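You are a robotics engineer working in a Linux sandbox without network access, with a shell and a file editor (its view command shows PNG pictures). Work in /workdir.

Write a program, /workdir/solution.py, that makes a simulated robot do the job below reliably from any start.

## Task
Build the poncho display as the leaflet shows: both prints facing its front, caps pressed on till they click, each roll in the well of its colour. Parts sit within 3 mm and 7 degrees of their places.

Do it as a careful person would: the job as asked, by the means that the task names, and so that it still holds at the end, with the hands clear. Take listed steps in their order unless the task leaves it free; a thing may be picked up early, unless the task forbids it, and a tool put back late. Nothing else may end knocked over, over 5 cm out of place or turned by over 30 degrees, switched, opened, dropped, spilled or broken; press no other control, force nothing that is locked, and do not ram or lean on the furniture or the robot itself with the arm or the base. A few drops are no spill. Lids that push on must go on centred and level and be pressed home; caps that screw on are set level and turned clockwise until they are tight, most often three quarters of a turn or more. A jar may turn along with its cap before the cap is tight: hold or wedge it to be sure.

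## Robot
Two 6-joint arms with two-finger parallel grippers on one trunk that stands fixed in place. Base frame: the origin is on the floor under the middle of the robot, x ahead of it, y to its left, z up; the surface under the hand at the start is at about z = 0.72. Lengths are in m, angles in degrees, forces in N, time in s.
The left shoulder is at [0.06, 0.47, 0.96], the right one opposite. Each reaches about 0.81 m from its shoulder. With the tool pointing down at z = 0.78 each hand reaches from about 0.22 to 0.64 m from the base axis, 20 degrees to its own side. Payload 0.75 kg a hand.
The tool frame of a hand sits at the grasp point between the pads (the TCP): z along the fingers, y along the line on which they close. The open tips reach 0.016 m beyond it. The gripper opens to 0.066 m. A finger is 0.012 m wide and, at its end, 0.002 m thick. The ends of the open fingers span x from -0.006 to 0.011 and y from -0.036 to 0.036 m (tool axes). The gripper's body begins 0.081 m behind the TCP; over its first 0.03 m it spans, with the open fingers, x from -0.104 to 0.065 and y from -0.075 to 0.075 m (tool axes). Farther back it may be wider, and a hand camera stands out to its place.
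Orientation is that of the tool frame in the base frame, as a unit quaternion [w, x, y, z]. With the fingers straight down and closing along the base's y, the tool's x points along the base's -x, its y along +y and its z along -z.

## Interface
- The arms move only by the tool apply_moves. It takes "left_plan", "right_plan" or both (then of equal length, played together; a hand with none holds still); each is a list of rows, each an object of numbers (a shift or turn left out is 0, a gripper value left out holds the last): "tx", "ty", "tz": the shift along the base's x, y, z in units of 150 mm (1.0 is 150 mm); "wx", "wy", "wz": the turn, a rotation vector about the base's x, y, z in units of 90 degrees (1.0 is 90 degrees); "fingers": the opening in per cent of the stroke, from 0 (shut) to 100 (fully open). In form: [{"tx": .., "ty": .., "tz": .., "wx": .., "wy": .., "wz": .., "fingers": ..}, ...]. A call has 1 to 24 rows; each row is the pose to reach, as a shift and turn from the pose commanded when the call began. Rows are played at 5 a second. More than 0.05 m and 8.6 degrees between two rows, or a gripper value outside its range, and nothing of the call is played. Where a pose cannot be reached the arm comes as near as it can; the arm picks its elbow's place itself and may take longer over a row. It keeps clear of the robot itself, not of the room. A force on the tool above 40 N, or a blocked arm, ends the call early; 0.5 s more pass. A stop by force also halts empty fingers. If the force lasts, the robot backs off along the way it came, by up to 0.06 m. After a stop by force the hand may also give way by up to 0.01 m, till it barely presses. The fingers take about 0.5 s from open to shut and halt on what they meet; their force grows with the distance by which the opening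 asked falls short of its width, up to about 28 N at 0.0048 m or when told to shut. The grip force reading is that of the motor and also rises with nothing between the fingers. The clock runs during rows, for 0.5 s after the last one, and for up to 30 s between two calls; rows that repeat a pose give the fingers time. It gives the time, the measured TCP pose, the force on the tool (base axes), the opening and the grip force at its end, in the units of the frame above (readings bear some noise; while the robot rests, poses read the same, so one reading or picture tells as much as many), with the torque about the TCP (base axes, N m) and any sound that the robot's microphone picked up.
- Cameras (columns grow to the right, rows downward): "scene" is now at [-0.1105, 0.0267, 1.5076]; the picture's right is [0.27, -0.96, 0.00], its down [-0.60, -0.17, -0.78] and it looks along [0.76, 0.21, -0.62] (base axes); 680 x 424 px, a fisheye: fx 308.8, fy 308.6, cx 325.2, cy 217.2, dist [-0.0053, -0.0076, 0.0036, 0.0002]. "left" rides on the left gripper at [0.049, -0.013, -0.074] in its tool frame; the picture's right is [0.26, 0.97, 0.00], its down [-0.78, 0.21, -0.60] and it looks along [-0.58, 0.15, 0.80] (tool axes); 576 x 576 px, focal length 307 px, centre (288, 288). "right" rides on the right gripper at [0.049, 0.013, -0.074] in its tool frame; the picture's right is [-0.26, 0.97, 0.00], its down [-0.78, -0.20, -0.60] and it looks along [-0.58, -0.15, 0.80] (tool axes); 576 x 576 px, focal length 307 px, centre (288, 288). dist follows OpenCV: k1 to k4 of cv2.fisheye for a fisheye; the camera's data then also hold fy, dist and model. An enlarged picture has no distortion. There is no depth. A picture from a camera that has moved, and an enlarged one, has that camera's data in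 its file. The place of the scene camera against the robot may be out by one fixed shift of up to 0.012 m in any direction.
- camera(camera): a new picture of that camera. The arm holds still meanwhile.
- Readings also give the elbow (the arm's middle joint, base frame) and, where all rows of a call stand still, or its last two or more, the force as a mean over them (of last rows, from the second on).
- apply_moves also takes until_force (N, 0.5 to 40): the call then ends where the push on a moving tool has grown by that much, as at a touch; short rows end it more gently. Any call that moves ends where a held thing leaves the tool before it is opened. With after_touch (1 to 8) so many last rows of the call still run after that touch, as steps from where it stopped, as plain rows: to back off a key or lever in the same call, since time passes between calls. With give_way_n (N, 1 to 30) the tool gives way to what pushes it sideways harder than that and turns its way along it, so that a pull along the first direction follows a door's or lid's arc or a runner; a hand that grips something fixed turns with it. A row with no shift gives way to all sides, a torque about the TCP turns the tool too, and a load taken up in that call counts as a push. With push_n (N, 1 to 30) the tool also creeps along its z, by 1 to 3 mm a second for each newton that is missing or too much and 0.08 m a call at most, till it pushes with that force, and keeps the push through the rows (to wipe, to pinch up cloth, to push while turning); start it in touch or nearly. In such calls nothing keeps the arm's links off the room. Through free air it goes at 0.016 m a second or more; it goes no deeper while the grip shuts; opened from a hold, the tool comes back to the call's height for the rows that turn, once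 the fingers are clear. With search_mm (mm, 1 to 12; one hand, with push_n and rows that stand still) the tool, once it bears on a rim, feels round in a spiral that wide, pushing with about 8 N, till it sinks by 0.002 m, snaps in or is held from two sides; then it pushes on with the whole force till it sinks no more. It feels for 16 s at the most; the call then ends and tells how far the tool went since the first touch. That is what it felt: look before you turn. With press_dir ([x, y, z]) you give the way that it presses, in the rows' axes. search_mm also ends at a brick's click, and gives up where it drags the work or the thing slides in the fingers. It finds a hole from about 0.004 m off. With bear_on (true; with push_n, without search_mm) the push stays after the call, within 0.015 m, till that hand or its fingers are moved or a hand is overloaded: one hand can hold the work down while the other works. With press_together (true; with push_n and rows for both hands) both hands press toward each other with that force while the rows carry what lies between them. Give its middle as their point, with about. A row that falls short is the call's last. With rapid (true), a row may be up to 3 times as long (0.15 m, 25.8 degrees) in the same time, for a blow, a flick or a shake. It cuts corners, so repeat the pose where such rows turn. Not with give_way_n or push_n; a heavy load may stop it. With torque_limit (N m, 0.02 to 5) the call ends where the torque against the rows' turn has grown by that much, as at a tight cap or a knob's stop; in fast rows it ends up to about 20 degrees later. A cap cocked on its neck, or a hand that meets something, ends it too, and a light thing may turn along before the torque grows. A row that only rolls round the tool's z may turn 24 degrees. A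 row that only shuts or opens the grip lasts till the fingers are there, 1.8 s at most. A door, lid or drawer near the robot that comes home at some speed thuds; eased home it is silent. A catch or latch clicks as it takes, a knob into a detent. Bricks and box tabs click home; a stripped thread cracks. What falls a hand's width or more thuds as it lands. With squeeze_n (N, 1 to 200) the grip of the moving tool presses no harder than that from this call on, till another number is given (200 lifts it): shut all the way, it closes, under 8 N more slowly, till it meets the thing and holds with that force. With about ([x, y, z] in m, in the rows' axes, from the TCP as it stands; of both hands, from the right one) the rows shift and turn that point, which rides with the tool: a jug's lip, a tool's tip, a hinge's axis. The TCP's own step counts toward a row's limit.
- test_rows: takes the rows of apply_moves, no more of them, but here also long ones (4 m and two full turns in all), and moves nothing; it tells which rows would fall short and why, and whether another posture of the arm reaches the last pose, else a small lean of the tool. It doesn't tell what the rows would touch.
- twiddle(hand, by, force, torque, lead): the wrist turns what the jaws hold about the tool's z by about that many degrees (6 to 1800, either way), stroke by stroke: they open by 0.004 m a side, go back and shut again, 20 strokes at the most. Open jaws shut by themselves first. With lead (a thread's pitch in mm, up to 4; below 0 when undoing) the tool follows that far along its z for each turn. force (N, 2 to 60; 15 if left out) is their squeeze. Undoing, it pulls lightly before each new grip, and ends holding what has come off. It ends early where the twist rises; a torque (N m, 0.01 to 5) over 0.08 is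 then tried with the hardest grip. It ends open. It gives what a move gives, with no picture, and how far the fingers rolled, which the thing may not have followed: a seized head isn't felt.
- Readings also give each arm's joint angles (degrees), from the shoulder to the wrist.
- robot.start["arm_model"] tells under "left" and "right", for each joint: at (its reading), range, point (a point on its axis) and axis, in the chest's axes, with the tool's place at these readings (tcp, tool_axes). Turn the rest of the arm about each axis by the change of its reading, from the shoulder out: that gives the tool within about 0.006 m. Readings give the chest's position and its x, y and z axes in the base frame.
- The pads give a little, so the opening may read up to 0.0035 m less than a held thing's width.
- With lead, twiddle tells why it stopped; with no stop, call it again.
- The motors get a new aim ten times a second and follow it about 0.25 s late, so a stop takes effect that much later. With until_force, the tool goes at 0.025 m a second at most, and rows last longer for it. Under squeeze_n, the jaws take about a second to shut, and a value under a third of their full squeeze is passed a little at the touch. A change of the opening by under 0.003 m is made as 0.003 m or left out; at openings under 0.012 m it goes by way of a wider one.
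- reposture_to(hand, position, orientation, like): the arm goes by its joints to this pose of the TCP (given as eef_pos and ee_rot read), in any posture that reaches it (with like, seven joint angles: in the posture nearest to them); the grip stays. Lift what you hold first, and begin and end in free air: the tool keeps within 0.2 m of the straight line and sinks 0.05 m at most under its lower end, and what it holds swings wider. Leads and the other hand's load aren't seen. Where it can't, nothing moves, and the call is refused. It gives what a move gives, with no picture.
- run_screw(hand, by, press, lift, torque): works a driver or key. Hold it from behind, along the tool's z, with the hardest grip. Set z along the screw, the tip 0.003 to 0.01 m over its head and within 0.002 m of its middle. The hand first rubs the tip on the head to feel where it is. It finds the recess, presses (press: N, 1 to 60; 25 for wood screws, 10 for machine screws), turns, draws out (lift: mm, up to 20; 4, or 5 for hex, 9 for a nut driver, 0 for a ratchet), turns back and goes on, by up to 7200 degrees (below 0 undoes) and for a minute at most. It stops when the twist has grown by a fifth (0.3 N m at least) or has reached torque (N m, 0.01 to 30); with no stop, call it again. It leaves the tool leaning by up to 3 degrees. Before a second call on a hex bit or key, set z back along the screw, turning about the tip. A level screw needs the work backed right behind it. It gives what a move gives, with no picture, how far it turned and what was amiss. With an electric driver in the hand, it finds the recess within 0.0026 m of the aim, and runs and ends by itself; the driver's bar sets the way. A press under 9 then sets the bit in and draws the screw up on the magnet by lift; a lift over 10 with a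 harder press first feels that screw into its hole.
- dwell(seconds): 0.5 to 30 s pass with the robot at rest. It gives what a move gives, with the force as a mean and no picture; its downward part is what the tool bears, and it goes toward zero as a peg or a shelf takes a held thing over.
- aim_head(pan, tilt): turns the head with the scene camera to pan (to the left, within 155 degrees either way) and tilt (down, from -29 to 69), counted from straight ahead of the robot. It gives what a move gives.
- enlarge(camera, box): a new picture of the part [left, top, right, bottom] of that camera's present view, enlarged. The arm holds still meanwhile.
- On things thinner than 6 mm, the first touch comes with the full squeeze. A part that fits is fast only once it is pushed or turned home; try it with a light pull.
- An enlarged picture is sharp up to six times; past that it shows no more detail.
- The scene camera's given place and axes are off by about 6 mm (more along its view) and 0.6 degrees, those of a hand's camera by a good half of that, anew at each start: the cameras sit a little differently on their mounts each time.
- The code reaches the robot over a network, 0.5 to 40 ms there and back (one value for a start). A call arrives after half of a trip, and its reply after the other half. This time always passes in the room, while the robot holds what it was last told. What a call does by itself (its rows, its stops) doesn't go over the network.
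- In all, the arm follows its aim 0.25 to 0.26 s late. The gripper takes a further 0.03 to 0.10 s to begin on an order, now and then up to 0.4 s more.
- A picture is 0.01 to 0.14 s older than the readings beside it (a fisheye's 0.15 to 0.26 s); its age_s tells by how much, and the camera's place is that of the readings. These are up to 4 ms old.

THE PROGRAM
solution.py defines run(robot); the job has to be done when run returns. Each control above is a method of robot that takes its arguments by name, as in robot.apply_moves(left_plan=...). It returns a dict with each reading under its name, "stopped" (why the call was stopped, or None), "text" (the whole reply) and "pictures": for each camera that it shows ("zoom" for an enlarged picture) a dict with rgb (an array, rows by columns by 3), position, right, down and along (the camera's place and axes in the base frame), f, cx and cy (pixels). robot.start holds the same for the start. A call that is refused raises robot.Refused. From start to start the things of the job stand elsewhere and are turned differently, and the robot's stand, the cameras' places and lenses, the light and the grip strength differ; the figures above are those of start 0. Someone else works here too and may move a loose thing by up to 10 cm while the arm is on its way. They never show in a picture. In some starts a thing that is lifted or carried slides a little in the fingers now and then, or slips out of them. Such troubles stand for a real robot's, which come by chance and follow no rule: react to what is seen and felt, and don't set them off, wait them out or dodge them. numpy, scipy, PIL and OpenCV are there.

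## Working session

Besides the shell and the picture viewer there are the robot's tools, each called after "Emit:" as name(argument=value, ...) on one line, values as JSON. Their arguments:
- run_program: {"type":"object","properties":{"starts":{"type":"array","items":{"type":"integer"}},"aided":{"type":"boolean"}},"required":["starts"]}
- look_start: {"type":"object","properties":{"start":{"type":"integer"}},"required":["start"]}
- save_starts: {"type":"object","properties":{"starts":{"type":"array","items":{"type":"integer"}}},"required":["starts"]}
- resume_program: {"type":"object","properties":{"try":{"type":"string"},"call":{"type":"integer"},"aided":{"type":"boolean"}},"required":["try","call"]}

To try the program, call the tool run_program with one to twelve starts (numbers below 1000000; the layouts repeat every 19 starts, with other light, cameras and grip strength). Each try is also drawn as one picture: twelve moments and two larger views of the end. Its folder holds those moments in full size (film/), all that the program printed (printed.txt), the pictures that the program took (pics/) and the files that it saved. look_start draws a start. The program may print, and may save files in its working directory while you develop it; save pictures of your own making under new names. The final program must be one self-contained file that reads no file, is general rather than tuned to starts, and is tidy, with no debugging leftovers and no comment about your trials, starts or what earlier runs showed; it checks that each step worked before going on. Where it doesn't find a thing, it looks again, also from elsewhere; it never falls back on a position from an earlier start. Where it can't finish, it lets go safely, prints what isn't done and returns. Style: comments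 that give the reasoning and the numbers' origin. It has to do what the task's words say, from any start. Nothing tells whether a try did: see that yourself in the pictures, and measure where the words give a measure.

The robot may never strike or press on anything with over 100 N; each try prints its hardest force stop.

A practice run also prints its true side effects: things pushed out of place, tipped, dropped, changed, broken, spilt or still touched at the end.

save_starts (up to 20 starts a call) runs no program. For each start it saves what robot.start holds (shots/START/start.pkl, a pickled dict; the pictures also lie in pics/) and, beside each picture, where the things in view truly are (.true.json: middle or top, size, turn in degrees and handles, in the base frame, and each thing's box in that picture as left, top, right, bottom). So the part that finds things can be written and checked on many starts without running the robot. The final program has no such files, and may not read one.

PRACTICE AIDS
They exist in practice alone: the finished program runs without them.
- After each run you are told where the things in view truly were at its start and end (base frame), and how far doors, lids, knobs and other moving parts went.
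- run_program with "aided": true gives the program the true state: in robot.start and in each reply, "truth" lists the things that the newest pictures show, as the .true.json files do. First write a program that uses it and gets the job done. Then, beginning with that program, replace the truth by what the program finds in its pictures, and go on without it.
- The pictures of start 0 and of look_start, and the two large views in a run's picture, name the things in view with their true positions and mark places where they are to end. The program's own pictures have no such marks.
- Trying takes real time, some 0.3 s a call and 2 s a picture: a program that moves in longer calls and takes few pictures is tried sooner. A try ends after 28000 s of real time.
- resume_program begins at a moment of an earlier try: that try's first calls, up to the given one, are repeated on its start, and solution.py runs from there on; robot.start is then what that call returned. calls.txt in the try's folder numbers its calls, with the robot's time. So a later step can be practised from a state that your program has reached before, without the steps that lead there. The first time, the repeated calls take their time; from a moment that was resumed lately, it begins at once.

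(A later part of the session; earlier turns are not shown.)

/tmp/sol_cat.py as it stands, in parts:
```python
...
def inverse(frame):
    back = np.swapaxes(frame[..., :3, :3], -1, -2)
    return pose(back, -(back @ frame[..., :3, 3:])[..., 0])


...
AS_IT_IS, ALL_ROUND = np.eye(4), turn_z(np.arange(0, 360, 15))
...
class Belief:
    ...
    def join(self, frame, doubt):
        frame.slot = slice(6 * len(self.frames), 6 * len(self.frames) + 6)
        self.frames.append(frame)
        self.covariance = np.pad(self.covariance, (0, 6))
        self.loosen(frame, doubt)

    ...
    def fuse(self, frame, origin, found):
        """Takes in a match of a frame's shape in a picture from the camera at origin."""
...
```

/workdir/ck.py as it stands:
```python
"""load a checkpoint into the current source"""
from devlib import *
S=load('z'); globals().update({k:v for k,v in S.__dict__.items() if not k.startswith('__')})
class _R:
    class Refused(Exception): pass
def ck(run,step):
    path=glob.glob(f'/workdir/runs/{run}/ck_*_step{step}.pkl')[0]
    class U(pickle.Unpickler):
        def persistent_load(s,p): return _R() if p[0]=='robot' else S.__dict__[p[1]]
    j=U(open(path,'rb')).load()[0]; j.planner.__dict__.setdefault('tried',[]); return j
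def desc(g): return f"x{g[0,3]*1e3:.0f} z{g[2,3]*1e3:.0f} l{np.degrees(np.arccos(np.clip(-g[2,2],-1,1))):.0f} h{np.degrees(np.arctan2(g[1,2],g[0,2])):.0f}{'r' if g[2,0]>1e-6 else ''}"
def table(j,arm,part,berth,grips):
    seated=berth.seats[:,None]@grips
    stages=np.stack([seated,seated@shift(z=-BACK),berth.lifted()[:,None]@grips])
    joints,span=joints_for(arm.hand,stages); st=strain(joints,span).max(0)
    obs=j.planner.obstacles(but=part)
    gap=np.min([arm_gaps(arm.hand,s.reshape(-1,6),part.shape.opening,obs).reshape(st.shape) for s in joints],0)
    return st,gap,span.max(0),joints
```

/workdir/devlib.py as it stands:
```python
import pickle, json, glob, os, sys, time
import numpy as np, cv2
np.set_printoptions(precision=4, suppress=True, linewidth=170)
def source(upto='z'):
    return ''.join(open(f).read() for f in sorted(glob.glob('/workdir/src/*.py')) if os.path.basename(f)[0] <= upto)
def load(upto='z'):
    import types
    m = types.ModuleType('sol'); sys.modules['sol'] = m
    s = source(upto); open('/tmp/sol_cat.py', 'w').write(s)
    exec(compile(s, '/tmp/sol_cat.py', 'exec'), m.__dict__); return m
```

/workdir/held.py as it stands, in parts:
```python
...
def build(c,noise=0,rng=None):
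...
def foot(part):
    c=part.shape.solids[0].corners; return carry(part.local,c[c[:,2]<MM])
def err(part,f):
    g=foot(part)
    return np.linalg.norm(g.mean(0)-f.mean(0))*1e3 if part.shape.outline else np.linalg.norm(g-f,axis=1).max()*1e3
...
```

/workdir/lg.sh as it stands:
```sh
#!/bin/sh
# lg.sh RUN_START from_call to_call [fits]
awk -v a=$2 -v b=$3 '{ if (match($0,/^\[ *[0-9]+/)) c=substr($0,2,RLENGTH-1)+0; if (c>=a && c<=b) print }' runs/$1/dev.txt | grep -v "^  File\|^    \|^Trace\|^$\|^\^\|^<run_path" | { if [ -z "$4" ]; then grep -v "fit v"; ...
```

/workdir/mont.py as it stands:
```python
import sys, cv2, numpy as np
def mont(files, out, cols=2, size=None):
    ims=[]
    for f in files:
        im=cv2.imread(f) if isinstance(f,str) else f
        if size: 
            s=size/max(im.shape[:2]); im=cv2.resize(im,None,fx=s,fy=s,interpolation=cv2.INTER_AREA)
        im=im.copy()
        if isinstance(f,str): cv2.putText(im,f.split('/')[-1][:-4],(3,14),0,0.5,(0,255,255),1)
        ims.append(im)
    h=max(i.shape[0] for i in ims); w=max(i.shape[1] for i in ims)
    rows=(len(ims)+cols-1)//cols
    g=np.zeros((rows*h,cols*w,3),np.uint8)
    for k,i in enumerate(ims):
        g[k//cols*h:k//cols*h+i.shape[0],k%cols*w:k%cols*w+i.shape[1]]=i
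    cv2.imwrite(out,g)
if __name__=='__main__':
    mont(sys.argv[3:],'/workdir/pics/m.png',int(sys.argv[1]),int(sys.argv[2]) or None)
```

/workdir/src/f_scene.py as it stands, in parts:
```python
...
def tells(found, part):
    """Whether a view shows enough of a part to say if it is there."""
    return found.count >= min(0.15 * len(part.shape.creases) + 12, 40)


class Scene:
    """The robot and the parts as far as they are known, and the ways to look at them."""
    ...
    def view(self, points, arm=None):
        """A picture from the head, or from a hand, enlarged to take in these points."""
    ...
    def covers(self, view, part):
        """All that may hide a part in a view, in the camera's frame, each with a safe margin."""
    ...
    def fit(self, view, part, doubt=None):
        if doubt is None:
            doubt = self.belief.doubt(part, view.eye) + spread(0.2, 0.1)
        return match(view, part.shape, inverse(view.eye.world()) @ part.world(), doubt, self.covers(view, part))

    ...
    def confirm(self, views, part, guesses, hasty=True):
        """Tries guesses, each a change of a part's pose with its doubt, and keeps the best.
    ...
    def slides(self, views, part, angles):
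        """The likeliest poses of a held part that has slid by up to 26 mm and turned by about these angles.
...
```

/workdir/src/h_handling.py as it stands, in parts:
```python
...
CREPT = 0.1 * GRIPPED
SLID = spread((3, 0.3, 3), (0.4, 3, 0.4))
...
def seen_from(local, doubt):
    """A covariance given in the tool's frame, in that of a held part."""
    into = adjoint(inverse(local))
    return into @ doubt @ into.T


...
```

```bash
cd /workdir && cat > /tmp/h7.py <<'EOF'
import sys; sys.path.insert(0,'/workdir')
from held import *
# cases in which the hand's view has 15..tells samples
sel=[]
for c in D:
    n=c['fits'][0][0][3]
    sh=S.__dict__[c['shape']]
    if 12<=n<min(.15*len(sh.creases)+12,40): sel.append(c)
print(len(sel))
newobs=Scene.observe
def oldobs(self, view, part, most=np.inf):
    found=self.fit(view,part)
    if not tells(found,part): return 0.
    if found.share>part.shape.sure: self.belief.fuse(part,view.eye,found)
    return min(found.count,most)*(found.share-part.shape.sure)
for c in sel:
    r=[]
    for o in (oldobs,newobs):
        Scene.observe=o
        sc,part,views=build(c); local=part.local; f=foot(part)
        slid=sc.slides(views,part,range(-10,11,10))
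        guesses=[(AS_IT_IS,seen_from(local,CREPT))]+[(inverse(local)@e,seen_from(e,SLID)) for e in slid]
        ev=sc.confirm(views,part,guesses,hasty=False); r.append(f'ev{ev:.0f} moved{err(part,f):.1f}')
    print(c['run'],c['call'],c['part'],[ (f[0][3],round(f[0][2],2)) for f in c['fits']],r,flush=True)
EOF
timeout 550 python3 /tmp/h7.py
```

```text
54
020_start102 337 strip [(32, np.float64(0.96)), (112, np.float64(0.97))] ['ev53 moved0.9', 'ev68 moved0.7']
020_start102 341 strip [(32, np.float64(0.98)), (108, np.float64(0.98))] ['ev51 moved0.4', 'ev67 moved1.0']
020_start103 178 post [(34, np.float64(0.98)), (9, 0.0)] ['ev0 moved0.0', 'ev17 moved0.5']
020_start103 327 strip [(39, np.float64(0.86)), (99, np.float64(0.98))] ['ev63 moved1.1', 'ev63 moved1.1']
020_start103 331 strip [(39, np.float64(0.87)), (95, np.float64(0.98))] ['ev46 moved0.7', 'ev62 moved1.1']
020_start107 329 strip [(33, np.float64(0.95)), (114, np.float64(0.99))] ['ev55 moved0.7', 'ev71 moved1.4']
020_start107 332 strip [(33, np.float64(0.96)), (111, np.float64(0.98))] ['ev55 moved4.5', 'ev70 moved3.8']
020_start107 336 strip [(32, np.float64(0.95)), (107, np.float64(0.98))] ['ev51 moved0.9', 'ev66 moved0.9']
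020_start109 372 strip [(37, np.float64(0.86)), (210, np.float64(0.82))] ['ev68 moved2.0', 'ev82 moved2.9']
020_start109 377 strip [(38, np.float64(0.9)), (61, np.float64(0.96))] ['ev43 moved7.3', 'ev45 moved3.7']
020_start109 381 strip [(38, np.float64(0.92)), (70, np.float64(0.74))] ['ev19 moved1.1', 'ev36 moved1.5']
020_start109 385 strip [(17, np.float64(0.9)), (122, np.float64(0.48))] ['ev7 moved29.5', 'ev15 moved9.8']
020_start109 400 strip [(38, np.float64(0.94)), (57, np.float64(0.95))] ['ev26 moved0.7', 'ev44 moved1.6']
020_start109 404 strip [(38, np.float64(0.95)), (117, np.float64(0.98))] ['ev73 moved3.5', 'ev73 moved3.5']
020_start109 408 strip [(17, np.float64(0.96)), (96, np.float64(0.31))] ['ev17 moved28.6', 'ev17 moved28.6']
020_start109 420 strip [(38, np.float64(0.94)), (209, np.float64(0.97))] ['ev98 moved2.6', 'ev115 moved1.6']
020_start109 424 strip [(38, np.float64(0.98)), (91, np.float64(0.95))] ['ev42 moved1.0', 'ev60 moved2.0']
020_start109 428 strip [(21, np.float64(0.97)), (117, np.float64(0.96))] ['ev54 moved1.0', 'ev64 moved0.8']
020_start109 431 strip [(21, np.float64(0.98)), (111, np.float64(0.98))] ['ev33 moved9.2', 'ev43 moved8.8']
020_start109 435 strip [(38, np.float64(0.98)), (101, np.float64(0.97))] ['ev47 moved1.4', 'ev66 moved0.9']
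020_start109 439 strip [(20, np.float64(0.99)), (30, np.float64(0.99))] ['ev0 moved0.0', 'ev9 moved1.8']
020_start109 443 strip [(15, np.float64(0.99)), (0, 0.0)] ['ev0 moved0.0', 'ev6 moved0.5']
020_start113 340 strip [(32, np.float64(0.9)), (116, np.float64(0.98))] ['ev55 moved1.2', 'ev69 moved2.0']
020_start113 343 strip [(32, np.float64(0.88)), (115, np.float64(0.98))] ['ev55 moved1.0', 'ev69 moved1.6']
020_start113 347 strip [(31, np.float64(0.86)), (108, np.float64(0.98))] ['ev52 moved0.6', 'ev65 moved1.1']
020_start46 179 post [(38, np.float64(0.95)), (6, 0.0)] ['ev11 moved14.5', 'ev17 moved3.7']
020_start71 370 strip [(35, np.float64(0.83)), (208, np.float64(0.89))] ['ev81 moved1.7', 'ev93 moved2.2']
020_start71 375 strip [(34, np.float64(0.63)), (125, np.float64(0.6))] ['ev9 moved36.2', 'ev13 moved10.6']
020_start71 379 strip [(20, np.float64(0.45)), (126, np.float64(0.59))] ['ev0 moved0.0', 'ev12 moved14.8']
020_start71 383 strip [(13, np.float64(0.54)), (129, np.float64(0.58))] ['ev13 moved3.0', 'ev15 moved5.4']
020_start80 341 strip [(31, np.float64(0.98)), (111, np.float64(0.99))] ['ev54 moved0.6', 'ev69 moved1.1']
020_start80 344 strip [(31, np.float64(0.97)), (110, np.float64(0.99))] ['ev53 moved0.7', 'ev68 moved1.0']
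020_start80 348 strip [(31, np.float64(0.98)), (104, np.float64(0.99))] ['ev51 moved0.3', 'ev66 moved0.8']
020_start88 328 strip [(32, np.float64(0.94)), (110, np.float64(0.97))] ['ev52 moved0.3', 'ev66 moved1.1']
020_start88 332 strip [(32, np.float64(0.96)), (105, np.float64(0.98))] ['ev50 moved0.5', 'ev65 moved0.8']
020_start90 405 strip [(34, np.float64(0.89)), (206, np.float64(0.91))] ['ev76 moved2.1', 'ev90 moved3.6']
020_start90 408 strip [(34, np.float64(0.9)), (206, np.float64(0.88))] ['ev74 moved0.8', 'ev87 moved1.0']
020_start90 415 strip [(35, np.float64(0.86)), (210, np.float64(0.84))] ['ev69 moved1.6', 'ev82 moved1.6']
020_start90 420 strip [(37, np.float64(0.89)), (98, np.float64(0.97))] ['ev46 moved3.3', 'ev62 moved3.4']
020_start90 424 strip [(17, np.float64(0.96)), (36, np.float64(0.94))] ['ev18 moved13.1', 'ev25 moved5.1']
020_start90 440 strip [(33, np.float64(0.85)), (79, np.float64(0.89))] ['ev31 moved2.8', 'ev47 moved12.7']
020_start90 444 strip [(19, np.float64(0.89)), (128, np.float64(0.92))] ['ev54 moved2.6', 'ev65 moved13.2']
020_start90 447 strip [(19, np.float64(0.98)), (127, np.float64(0.92))] ['ev54 moved2.0', 'ev72 moved12.9']
020_start90 451 strip [(35, np.float64(0.84)), (62, np.float64(0.92))] ['ev26 moved0.9', 'ev34 moved6.1']
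020_start90 455 strip [(19, np.float64(0.98)), (126, np.float64(0.94))] ['ev56 moved3.5', 'ev66 moved13.5']
020_start90 458 strip [(19, np.float64(0.97)), (124, np.float64(0.96))] ['ev55 moved1.1', 'ev57 moved4.7']
020_start90 462 strip [(36, np.float64(0.95)), (81, np.float64(0.97))] ['ev38 moved7.2', 'ev54 moved6.8']
020_start90 466 strip [(35, np.float64(0.87)), (118, np.float64(0.97))] ['ev70 moved2.6', 'ev68 moved2.3']
020_start90 470 strip [(17, np.float64(0.95)), (59, np.float64(0.98))] ['ev28 moved0.5', 'ev36 moved1.0']
020_start94 340 strip [(29, np.float64(0.94)), (118, np.float64(0.98))] ['ev61 moved1.1', 'ev74 moved1.3']
020_start94 343 strip [(29, np.float64(0.93)), (115, np.float64(0.98))] ['ev55 moved0.5', 'ev68 moved1.0']
020_start94 347 strip [(29, np.float64(0.95)), (109, np.float64(0.98))] ['ev52 moved0.3', 'ev65 moved1.0']
020_start99 338 strip [(30, np.float64(0.94)), (109, np.float64(0.98))] ['ev52 moved0.4', 'ev65 moved0.7']
020_start99 342 strip [(30, np.float64(0.97)), (104, np.float64(0.98))] ['ev50 moved0.6', 'ev64 moved0.7']
```

```bash
cd /workdir && ./lg.sh 020_start90 398 478 | cut -c1-190
```

```text
[398 639s] l move 3.7s to [0.355,0.323,0.758] err [-0.2 -2. 2.7] w=3.9 F=[-0.1,-1.4,11.8]
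[399 640s] GRIP left 10 -> 9.8
[401 650s] l move 9.4s to [0.355,0.427,0.762] err [-1. -0.7 -0.9] w=9.8 F=[-5.5,-1.5,4.9]
[402 651s] GRIP left 0 -> 3.9
[403 653s] l move 2.0s to [0.355,0.426,0.792] err [0.2 1. 0. ] w=3.9 F=[6.6,2.0,-9.5]
[405 653s] CONFIRM strip 84 grip [x79 z31 lean44 head180] [-35.1 0.3 76.9]
[405 653s] LEG strip cost 12.2 left shift [x79 z31 lean44 head180] -> [x80 z33 lean44 head180]
[406 657s] l move 4.0s to [0.355,0.428,0.79] err [-0.4 0.4 -0.4] w=3.9 F=[0.5,0.0,2.7]
[408 657s] CONFIRM strip 77 grip [x79 z30 lean44 head179] [-35.5 0.6 76.7]
[409 661s] l move 4.1s to [0.354,0.428,0.757] err [-0.2 0.1 3.9] w=3.9 F=[-9.1,-0.8,19.4]
[410 662s] GRIP left 10 -> 9.8
[411 663s] l move 1.4s to [0.355,0.429,0.764] err [0.9 1.3 0.2] w=9.8 F=[7.0,1.9,-9.9]
[412 664s] GRIP left 0 -> 3.9
[413 666s] l move 2.0s to [0.355,0.431,0.794] err [-0.1 1.3 -1.1] w=3.9 F=[5.1,1.9,-8.4]
[415 666s] CONFIRM strip 72 grip [x81 z33 lean44 head180] [-35.2 -0.3 80.1]
[415 666s] LEG strip cost 6.3 left home [x81 z33 lean44 head180]
[417 676s] l move 9.6s to [0.593,0.129,0.816] err [-0. -0.5 -0.5] w=3.9 F=[-8.8,3.9,4.7]
[418 679s] l move 3.1s to [0.586,0.128,0.808] err [0.7 1.1 -0.2] w=3.9 F=[3.5,-1.0,4.0]
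[420 679s] CONFIRM strip 64 grip [x85 z34 lean44 head180] [-36.4 0.2 83.8]
[420 679s] CONFIRM plinth 38
[424 689s] CONFIRM strip 20 grip [x97 z30 lean45 head180] [-47.6 0.1 89.4]
[424 689s] CONFIRM plinth 25
[424 689s] HEIGHT_OVER strip -2.4 rel [-11.8 0.8 -2.4 0.3 -0. -0.4]
[424 689s] HEIGHT_OVER strip -2.4 rel [-11.8 0.8 -2.4 0.3 -0. -0.4]
[425 693s] l move 3.7s to [0.591,0.146,0.789] err [-2.6 -10.3 7.1] w=3.9 F=[22.9,-12.4,-7.0]
[425 693s] HEIGHT_OVER strip 7.0 rel [-10.5 3.1 6.1 -0.5 0.5 -0.4]
[426 698s] l push [0. 0. -0.] err [-3.7 -7.4 2.4] w=3.9 F=[15.9,-6.3,-6.0]
[426 698s] HEIGHT_OVER strip 0.6 rel [-7.4 4.7 0.5 0.2 0.1 -0.5]
[426 698s] HEIGHT_OVER strip 0.6 rel [-7.4 4.7 0.5 0.2 0.1 -0.5]
[427 699s] l move 1.5s to [0.591,0.146,0.785] err [-3.2 -7.4 6.4] w=3.9 F=[1.7,-0.2,10.5]
[427 699s] HEIGHT_OVER strip 6.9 rel [-7.7 3.6 5.6 0.5 0.7 -0. ]
[428 704s] l push [0. 0. -0.] err [-3.6 -7.5 6.9] w=4.1 F=[9.8,-4.5,-2.9]
[428 704s] HEIGHT_OVER strip 5.5 rel [-7.6 4.5 5.2 0.1 0.2 -0.5]
[429 709s] l push [0. 0. -0.] err [-3.8 -7.3 6.4] w=3.9 F=[6.4,-3.4,-2.7]
[429 709s] HEIGHT_OVER strip 4.4 rel [-7.3 4.5 4.4 -0.2 -0. -0.5]
[431 709s] CONFIRM strip 0 grip [x97 z30 lean45 head180] [-48.1 0.1 89. ]
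[431 709s] CONFIRM plinth 3
[431 709s] HEIGHT_OVER strip -7.5 rel [-11.4 1.1 -7.6 -0.2 -0. -1.5]
[432 712s] l move 3.5s to [0.585,0.15,0.785] err [-1.5 -9.8 6.7] w=3.9 F=[22.1,-11.4,-6.5]
[432 712s] HEIGHT_OVER strip 7.8 rel [-10.2 2.2 6.3 -0.4 0.9 -0.4]
[433 717s] l push [0. 0. -0.] err [-2.3 -8.2 6. ] w=3.9 F=[18.5,-8.6,-4.9]
[433 717s] HEIGHT_OVER strip 5.6 rel [-8.4 3. 4.8 -0.3 0.5 -0.4]
[434 722s] l push [0. 0. -0.] err [-2.8 -7.4 6.7] w=3.9 F=[6.8,-4.0,-2.2]
[434 722s] HEIGHT_OVER strip 5.2 rel [-7.4 3.3 4.9 -0.5 0.1 -0.3]
[436 722s] CONFIRM strip 0 grip [x97 z30 lean45 head180] [-48.1 0.1 89. ]
[436 722s] CONFIRM plinth 6
[436 722s] HEIGHT_OVER strip -6.8 rel [-11.7 1.1 -7.1 -0.5 0.1 -1.3]
[436 722s] HEIGHT_OVER strip -6.8 rel [-11.7 1.1 -7.1 -0.5 0.1 -1.3]
[437 725s] l move 3.4s to [0.583,0.142,0.811] err [-1.7 0.3 -1.7] w=3.9 F=[13.0,-4.9,-7.1]
[438 728s] l move 3.2s to [0.575,0.152,0.806] err [-1. 0.6 -1.6] w=3.9 F=[-1.6,0.7,4.0]
[440 728s] CONFIRM strip 30 grip [x97 z31 lean44 head179] [-48.4 0.4 89.2]
[440 728s] CONFIRM plinth 24
[444 739s] CONFIRM strip 54 grip [x97 z32 lean44 head180] [-46.9 0.4 90.5]
[444 739s] CONFIRM plinth 31
[444 739s] HEIGHT_OVER strip 0.5 rel [1.4 -2.1 0.5 -0.1 0. 0.8]
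[445 746s] l push [0. 0. -0.] err [0.5 -0.1 3.8] w=3.9 F=[15.1,-5.2,-4.7]
[447 746s] CONFIRM strip 53 grip [x97 z33 lean45 head180] [-45.9 0.2 91.1]
[447 746s] CONFIRM plinth 26
[447 746s] HEIGHT_OVER strip 0.8 rel [0.2 -0.8 0.1 -0.1 -0.4 -0. ]
[448 749s] l move 3.4s to [0.582,0.154,0.816] err [-1.1 0.1 -0. ] w=3.9 F=[18.0,-6.7,-8.0]
[449 752s] l move 3.0s to [0.574,0.155,0.812] err [-2.4 1.3 -3.3] w=3.9 F=[-8.2,2.7,2.9]
[451 752s] CONFIRM strip 26 grip [x97 z33 lean45 head180] [-45.6 -0.1 91.3]
[451 752s] CONFIRM plinth 28
[455 762s] CONFIRM strip 56 grip [x97 z33 lean46 head180] [-43.7 0.2 92.4]
[455 762s] CONFIRM plinth 25
[455 762s] HEIGHT_OVER strip 0.1 rel [-0.5 -1.1 -1.3 -0.1 -0.8 0.6]
[456 768s] l push [0. 0. -0.] err [0.1 0.9 3. ] w=3.9 F=[-1.1,0.3,-3.3]
[458 768s] CONFIRM strip 54 grip [x91 z32 lean46 head-180] [-39.8 0.1 88. ]
[458 768s] CONFIRM plinth 25
[458 768s] HEIGHT_OVER strip 0.5 rel [6.9 -0.3 -0.4 0.3 -0.5 0.2]
[459 772s] l move 3.1s to [0.582,0.155,0.815] err [-2.4 -1.1 -0.7] w=3.9 F=[11.9,-4.2,-8.0]
[460 775s] l move 3.0s to [0.575,0.149,0.812] err [0.2 1. -2.4] w=3.9 F=[-2.5,2.1,4.5]
[462 775s] CONFIRM strip 38 grip [x85 z33 lean46 head-180] [-34.8 -0.2 83.8]
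[462 775s] CONFIRM plinth 32
[463 778s] l move 3.1s to [0.575,0.15,0.817] err [-1. 0.1 -1.1] w=3.9 F=[12.2,-4.4,-8.0]
[464 779s] l move 1.6s to [0.575,0.143,0.812] err [-0.4 1.2 -0.3] w=3.9 F=[-11.1,4.8,4.3]
[466 779s] CONFIRM strip 55 grip [x84 z33 lean47 head-179] [-34.3 -0.4 83.9]
[466 779s] CONFIRM plinth 35
[470 789s] CONFIRM strip 28 grip [x84 z33 lean47 head-179] [-33.9 -0.3 84. ]
[470 789s] CONFIRM plinth 28
[470 789s] HEIGHT_OVER strip -4.6 rel [-0.7 0.8 -4.8 0.1 -0.1 -0.1]
[470 789s] HEIGHT_OVER strip -4.6 rel [-0.7 0.8 -4.8 0.1 -0.1 -0.1]
[471 792s] l move 3.4s to [0.581,0.142,0.792] err [0.3 -1.2 2. ] w=3.9 F=[-2.2,3.4,4.4]
[471 792s] HEIGHT_OVER strip 0.3 rel [-1.3 -0.3 0.1 0.1 0.1 0. ]
[471 792s] HEIGHT_OVER strip 0.3 rel [-1.3 -0.3 0.1 0.1 0.1 0. ]
[471 792s] HEIGHT_OVER strip 0.3 rel [-1.3 -0.3 0.1 0.1 0.1 0. ]
[472 794s] l move 1.3s to [0.581,0.142,0.788] err [-0.3 0.1 1.9] w=3.9 F=[3.9,-1.0,3.9]
[472 794s] HEIGHT_OVER strip 1.0 rel [-0.1 -0.2 0.4 0.1 0.3 0.4]
[472 794s] HEIGHT_OVER strip 1.0 rel [-0.1 -0.2 0.4 0.1 0.3 0.4]
[472 794s] HEIGHT_OVER strip 1.0 rel [-0.1 -0.2 0.4 0.1 0.3 0.4]
[474 794s] CONFIRM strip 0 grip [x84 z33 lean47 head-179] [-34.2 -0.3 83.9]
[474 794s] CONFIRM plinth 21
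[474 794s] HEIGHT_OVER strip -11.0 rel [0.2 -0.3 -11.6 0.1 0.3 0.5]
[474 794s] HEIGHT_OVER strip -11.0 rel [0.2 -0.3 -11.6 0.1 0.3 0.5]
[475 796s] GRIP left 20 -> 19.9
[476 798s] l move 2.1s to [0.578,0.179,0.822] err [-1.1 0.3 -0.5] w=19.9 F=[11.6,-4.1,-7.1]
[478 798s] CONFIRM plinth 34
[478 798s] CONFIRM strip 69
[478 798s] SITS strip True [-0.3 -0.2 -1.1 0.5 0.3 0. ]
[478 798s] CHECKPOINT step11 cpu 167
[478 798s] STEP 12 place_plinth []
```

```bash
cd /workdir && grep -n "^\[40[4-8]" runs/020_start109/dev.txt | cut -c1-200; sed -n 1,60p rep.py
```

```text
1063:[404   658s]    fit v166 s strip n=117 share=0.98 d=[ 2.1  0.1  1.  -0.2  0.1  0. ] 0.2s
1064:[404   658s]    fit v165 l strip n=38 share=0.95 d=[-0.1  0.1  0.3  0.2 -0.1  0.1] 0.1s
1065:[404   658s]    fit v166 s strip n=117 share=0.98 d=[ 2.2  0.   0.7 -0.   0.1 -0. ] 0.1s
1066:[404   658s]    fit v165 l strip n=38 share=0.95 d=[-0.2  0.2  0.7  0.  -0.1  0.1] 0.1s
1067:[404   658s]    fit v166 s strip n=134 share=0.88 d=[-0.1  0.1  0.1 -0.   0.2 -0. ] 0.1s
1068:[404   658s]    fit v165 l strip n=18 share=0.73 d=[ 3.   1.5  0.4  0.6  0.4 -0.1] 0.1s
1069:[404   658s]    fit v166 s strip n=56 share=0.99 d=[-0.  -0.   0.7 -0.   0.  -0. ] 0.1s
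1070:[404   658s]    fit v165 l strip n=49 share=0.82 d=[-0.3 -0.6 -0.1 -0.2 -0.5  0.3] 0.2s
1071:[404   658s] CONFIRM strip 56 grip [x82 z34 lean43 head180] [-36.6   0.6  80.7] 1.1s cpu
1072:[404   658s]    fit v166 s plinth n=144 share=0.85 d=[-0.   0.   0.1  0.   0.   0. ] 0.0s
1073:[404   658s]    fit v165 l plinth n=65 share=0.87 d=[ 0.3 -0.2  0.  -0.  -0.   0.1] 0.0s
1074:[404   658s] CONFIRM plinth 23 0.2s cpu
1075:[408   668s]    fit v168 s strip n=104 share=0.31 d=[-1.3 -0.3  4.6 -0.4  2.5 -0. ] 0.1s
1076:[408   668s]    fit v167 l strip n=17 share=0.96 d=[ 0.2  0.1 -0.   0.2 -0.1  0.1] 0.1s
1077:[408   668s]    fit v168 s strip n=140 share=0.71 d=[-1.3 -0.1  0.3  0.2 -0.2  0.1] 0.2s
1078:[408   668s]    fit v167 l strip n=4 share=0.00 d=[0. 0. 0. 0. 0. 0.] 0.0s
1079:[408   668s]    fit v168 s strip n=136 share=0.70 d=[ 0.  -0.1  0.2  0.1 -0.2  0. ] 0.2s
1080:[408   668s]    fit v167 l strip n=7 share=0.00 d=[0. 0. 0. 0. 0. 0.] 0.0s
1081:[408   668s]    fit v168 s strip n=127 share=0.50 d=[-1.1 -0.1  6.8 -0.1  2.1 -0. ] 0.1s
1082:[408   668s]    fit v167 l strip n=27 share=0.85 d=[ 9.7  0.7 -0.1  0.3  0.2 -0.2] 0.1s
1083:[408   668s] CONFIRM strip 14 grip [x107 z21 lean43 head-180] [-63.7   0.7  89. ] 0.8s cpu
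1084:[408   668s]    fit v168 s plinth n=143 share=0.91 d=[ 0.4  0.1 -0.1 -0.   0.   0.2] 0.0s
1085:[408   668s]    fit v167 l plinth n=68 share=0.79 d=[-0.3 -0.   0.5 -0.  -0.   0.2] 0.0s
1086:[408   668s] CONFIRM plinth 26 0.1s cpu
1087:[408   668s] HEIGHT_OVER strip 5.6 rel [-26.5  -0.2   5.4   0.2  -0.1   0.1] 0.0s cpu
1088:[408   668s] HEIGHT_OVER strip 5.6 rel [-26.5  -0.2   5.4   0.2  -0.1   0.1] 0.0s cpu
from devlib import *
from mont import mont
S=load('f'); globals().update({k:v for k,v in S.__dict__.items() if not k.startswith('__')})
class Eye:
    def __init__(s,T): s.T=T
    def world(s): return s.T
def read(run):
    f=open(glob.glob(f'/workdir/runs/{run}*/dev.pkl')[0],'rb'); V={}; F=[]; M=[]
    while True:
        try: e=pickle.load(f)
        except Exception: break
        if e[0]=='view': V[e[1]]=e
        elif e[0]=='fit': F.append(e)
        else: M.append(e)
    return V,F,M
def mkview(e):
    rgb=cv2.imdecode(np.frombuffer(e[4],np.uint8),1)[...,::-1]
    return View(dict(rgb=np.ascontiguousarray(rgb),f=e[5],cx=e[6][0]+.5,cy=e[6][1]+.5),Eye(e[7]))
def covers_of(f): return [(Solid(c.astype(float),p.astype(float)),g) for c,p,g in f[9]]
def overlay(V,F,no,size=500,crop=False,name=None):
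    v=mkview(V[no]); k=size/v.size[0]; box=(0,0,v.size[0])
    fs=[f for f in F if f[1]==no and len(f[8]) and (name is None or name in f[2])]
    if name=='best': fs=sorted([f for f in F if f[1]==no and len(f[8]) and 'plinth' not in f[2]],key=lambda f:len(f[8])*(f[7]-.5))[-1:]
    if crop and fs:
        p=v.trace(fs[-1][6],fs[-1][8].astype(float))[0]; r=np.ptp(p,axis=0).max()*.6+8; c=(p.min(0)+p.max(0))/2; box=(c[0]-r,c[1]-r,2*r); k=size/box[2]
    A=np.array([[k,0,(.5-box[0])*k-.5],[0,k,(.5-box[1])*k-.5]])
    src=v.rgb if k>=1 else cv2.GaussianBlur(v.rgb,(0,0),.4/k)
    im=cv2.warpAffine(src,A,(size,size),flags=cv2.INTER_LINEAR)
    for f in fs:
        p,n,_=v.trace(f[6],f[8].astype(float)); miss,ok=v.edge_near(p,n,2); ok&=np.abs(miss)<1.3
        for (x,y),o in zip(p@A[:,:2].T+A[:,2],ok): cv2.circle(im,(int(x*16),int(y*16)),14,(0,255,255) if o else (255,0,255),-1,cv2.LINE_AA,4)
    cv2.putText(im,f"v{no} "+' '.join(f"{f[2][:4]}{f[7]:.2f}" for f in fs),(3,14),0,.45,(255,255,0),1)
    return np.ascontiguousarray(im[...,::-1])
if __name__=='__main__':
    # rep.py run cols size v1 v2c run2:v3 ...
    run=sys.argv[1]; V,F,M=read(run); out=[]
    for a in sys.argv[4:]:
        if ':' in a: run,a=a.split(':'); V,F,M=read(run)
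        out.append(overlay(V,F,int(a.rstrip('cnb')),int(sys.argv[3]),a.endswith('c'),'none' if a.endswith('n') else 'best' if a.endswith('b') else None))
    mont(out,'/workdir/pics/m.png',int(sys.argv[2]))
```

```bash
cd /workdir && python3 rep.py 020_start109 3 520 168n 168b 167n 166n 166b 165n
```

```text
(no output)
```

View /workdir/pics/m.png

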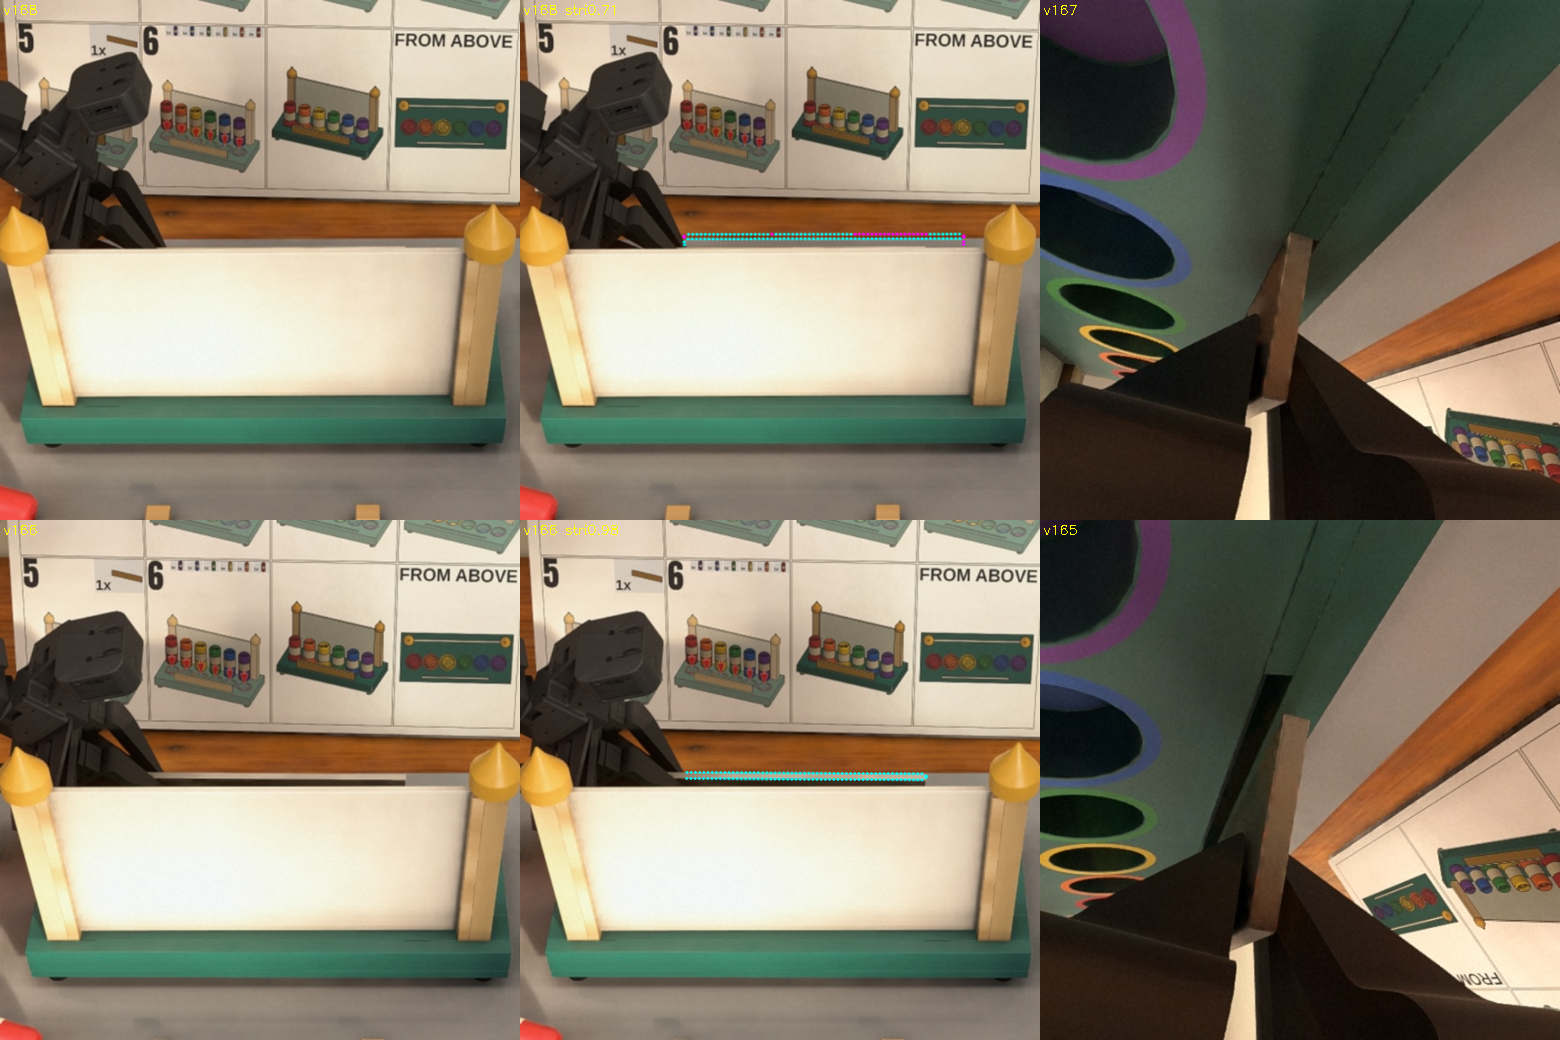

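```bash
cd /workdir && cat > /tmp/h8.py <<'EOF'
import sys; sys.path.insert(0,'/workdir')
from held import *
def issign(s):
    c=s.corners
    if len(c)!=8: return False
    d=np.sort(np.linalg.norm(c-c[0],axis=1)); return abs(d[1]-.005)<.001 and abs(d[2]-.136)<.002
sel=[c for c in D if c['shape']=='STRIP' and c['run'] in ('020_start109','020_start90','020_start71','020_start46')]
for c in sel:
    r=[]
    for m in (.0005,.003,.005):
        sc,part,views=build(c); local=part.local; f=foot(part)
        cov={v:[(s,m if issign(s) else g) for s,g in sc.covers(v,part)] for v in views}; sc.covers=lambda v,p:cov[v]
        slid=sc.slides(views,part,range(-10,11,10))
        guesses=[(AS_IT_IS,seen_from(local,CREPT))]+[(inverse(local)@e,seen_from(e,SLID)) for e in slid]
        ev=sc.confirm(views,part,guesses,hasty=False); g=inverse(part.local); r.append(f'ev{ev:.0f} x{g[0,3]*1e3:.0f} z{g[2,3]*1e3:.0f}')
    g=inverse(local)
    print(c['run'][4:],c['call'],f'x{g[0,3]*1e3:.0f} z{g[2,3]*1e3:.0f}',' '.join(f'{f[0][3]}/{f[0][2]:.2f}' for f in c['fits']),' | '.join(r),flush=True)
EOF
timeout 570 python3 /tmp/h8.py
```

```text
start109 360 x-26 z33 60/0.92 166/0.99 ev106 x-26 z33 | ev106 x-26 z33 | ev106 x-26 z33
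start109 364 x-26 z33 59/0.78 167/0.82 ev74 x-28 z32 | ev74 x-28 z32 | ev74 x-28 z32
start109 372 x80 z35 37/0.86 210/0.82 ev82 x80 z33 | ev82 x80 z33 | ev82 x80 z33
start109 377 x80 z33 38/0.90 61/0.96 ev45 x82 z34 | ev15 x81 z33 | ev15 x81 z33
start109 381 x82 z33 38/0.92 70/0.74 ev36 x82 z34 | ev17 x82 z34 | ev17 x82 z34
start109 385 x82 z33 17/0.90 122/0.48 ev15 x79 z24 | ev7 x82 z33 | ev7 x82 z33
start109 396 x109 z22 0/0.00 236/0.69 ev93 x81 z33 | ev93 x81 z33 | ev93 x81 z33
start109 400 x82 z34 38/0.94 57/0.95 ev44 x83 z34 | ev17 x82 z34 | ev17 x82 z34
start109 404 x85 z36 38/0.95 117/0.98 ev73 x83 z38 | ev44 x84 z35 | ev16 x84 z35
start109 408 x83 z35 17/0.96 96/0.31 ev17 x108 z22 | ev8 x82 z35 | ev8 x82 z35
start109 412 x109 z22 4/0.00 141/0.55 ev16 x135 z36 | ev31 x109 z26 | ev0 x109 z22
start109 420 x82 z36 38/0.94 209/0.97 ev115 x82 z34 | ev115 x82 z34 | ev115 x82 z34
start109 424 x82 z36 38/0.98 91/0.95 ev60 x83 z34 | ev19 x83 z35 | ev19 x83 z35
start109 428 x82 z35 21/0.97 117/0.96 ev64 x82 z35 | ev37 x82 z35 | ev10 x82 z35
start109 431 x82 z35 21/0.98 111/0.98 ev43 x82 z35 | ev9 x82 z35 | ev9 x82 z35
start109 435 x82 z35 38/0.98 101/0.97 ev66 x82 z35 | ev39 x82 z35 | ev19 x82 z35
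start109 439 x82 z35 20/0.99 30/0.99 ev9 x82 z35 | ev9 x82 z35 | ev9 x82 z35
start109 443 x82 z35 15/0.99 0/0.00 ev6 x82 z35 | ev6 x82 z35 | ev6 x82 z35
start46 338 x-1 z33 69/0.91 127/0.98 ev89 x0 z33 | ev89 x0 z33 | ev89 x0 z33
start46 342 x0 z33 68/0.99 110/0.98 ev86 x1 z34 | ev86 x1 z34 | ev86 x1 z34
start46 346 x0 z33 45/0.99 84/0.99 ev63 x1 z33 | ev63 x1 z33 | ev63 x1 z33
start46 349 x0 z33 43/0.98 84/0.99 ev63 x1 z33 | ev63 x1 z33 | ev63 x1 z33
start46 353 x0 z33 68/0.99 108/0.99 ev87 x1 z33 | ev87 x1 z33 | ev87 x1 z33
start46 357 x0 z32 42/0.98 82/0.99 ev60 x1 z33 | ev60 x1 z33 | ev60 x1 z33
start46 361 x0 z33 42/0.99 75/0.99 ev57 x0 z33 | ev57 x0 z33 | ev57 x0 z33
start71 358 x-25 z34 56/0.92 166/0.98 ev102 x-24 z35 | ev102 x-24 z35 | ev102 x-24 z35
start71 362 x-24 z35 55/0.96 166/0.84 ev83 x-26 z34 | ev83 x-26 z34 | ev83 x-26 z34
start71 370 x80 z33 35/0.83 208/0.89 ev93 x81 z31 | ev93 x81 z31 | ev93 x81 z31
start71 375 x80 z32 34/0.63 125/0.60 ev13 x82 z32 | ev25 x82 z32 | ev26 x106 z34
start71 379 x80 z25 20/0.45 126/0.59 ev12 x82 z31 | ev24 x80 z29 | ev24 x119 z27
start71 383 x80 z21 13/0.54 129/0.58 ev15 x84 z17 | ev21 x84 z21 | ev20 x118 z23
start71 388 x80 z18 11/0.00 129/0.66 ev28 x99 z34 | ev22 x84 z19 | ev20 x84 z-18
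start71 393 x99 z32 3/0.00 0/0.00 ev0 x99 z32 | ev0 x99 z32 | ev0 x99 z32
start90 393 x-25 z33 51/0.96 163/0.96 ev97 x-25 z33 | ev97 x-25 z33 | ev97 x-25 z33
start90 397 x-25 z33 51/0.97 168/0.86 ev86 x-26 z32 | ev86 x-26 z32 | ev86 x-26 z32
start90 405 x79 z33 34/0.89 206/0.91 ev90 x80 z31 | ev90 x80 z31 | ev90 x80 z31
start90 408 x80 z31 34/0.90 206/0.88 ev87 x80 z30 | ev87 x80 z30 | ev87 x80 z30
start90 415 x82 z34 35/0.86 210/0.84 ev82 x82 z32 | ev82 x82 z32 | ev82 x82 z32
start90 420 x82 z33 37/0.89 98/0.97 ev62 x85 z34 | ev35 x85 z35 | ev15 x84 z34
start90 424 x85 z34 17/0.96 36/0.94 ev25 x88 z31 | ev8 x85 z34 | ev8 x85 z34
start90 431 x97 z30 9/0.00 0/0.00 ev0 x97 z30 | ev0 x97 z30 | ev0 x97 z30
start90 436 x97 z30 9/0.00 0/0.00 ev0 x97 z30 | ev0 x97 z30 | ev0 x97 z30
start90 440 x97 z30 33/0.85 79/0.89 ev47 x85 z33 | ev14 x85 z34 | ev6 x93 z33
start90 444 x97 z31 19/0.89 128/0.92 ev65 x85 z34 | ev55 x85 z34 | ev30 x85 z33
start90 447 x97 z33 19/0.98 127/0.92 ev72 x85 z33 | ev45 x85 z33 | ev16 x85 z33
start90 451 x97 z33 35/0.84 62/0.92 ev34 x92 z35 | ev13 x85 z33 | ev2 x102 z31
start90 455 x97 z33 19/0.98 126/0.94 ev66 x85 z34 | ev37 x85 z34 | ev11 x85 z33
start90 458 x98 z33 19/0.97 124/0.96 ev57 x95 z34 | ev31 x94 z34 | ev10 x85 z33
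start90 462 x92 z33 36/0.95 81/0.97 ev54 x85 z33 | ev17 x89 z35 | ev17 x89 z35
start90 466 x85 z33 35/0.87 118/0.97 ev68 x85 z33 | ev40 x85 z33 | ev13 x85 z33
start90 470 x85 z33 17/0.95 59/0.98 ev36 x85 z34 | ev7 x86 z33 | ev7 x86 z33
start90 474 x85 z33 11/0.00 0/0.00 ev0 x85 z33 | ev0 x85 z33 | ev0 x85 z33
```

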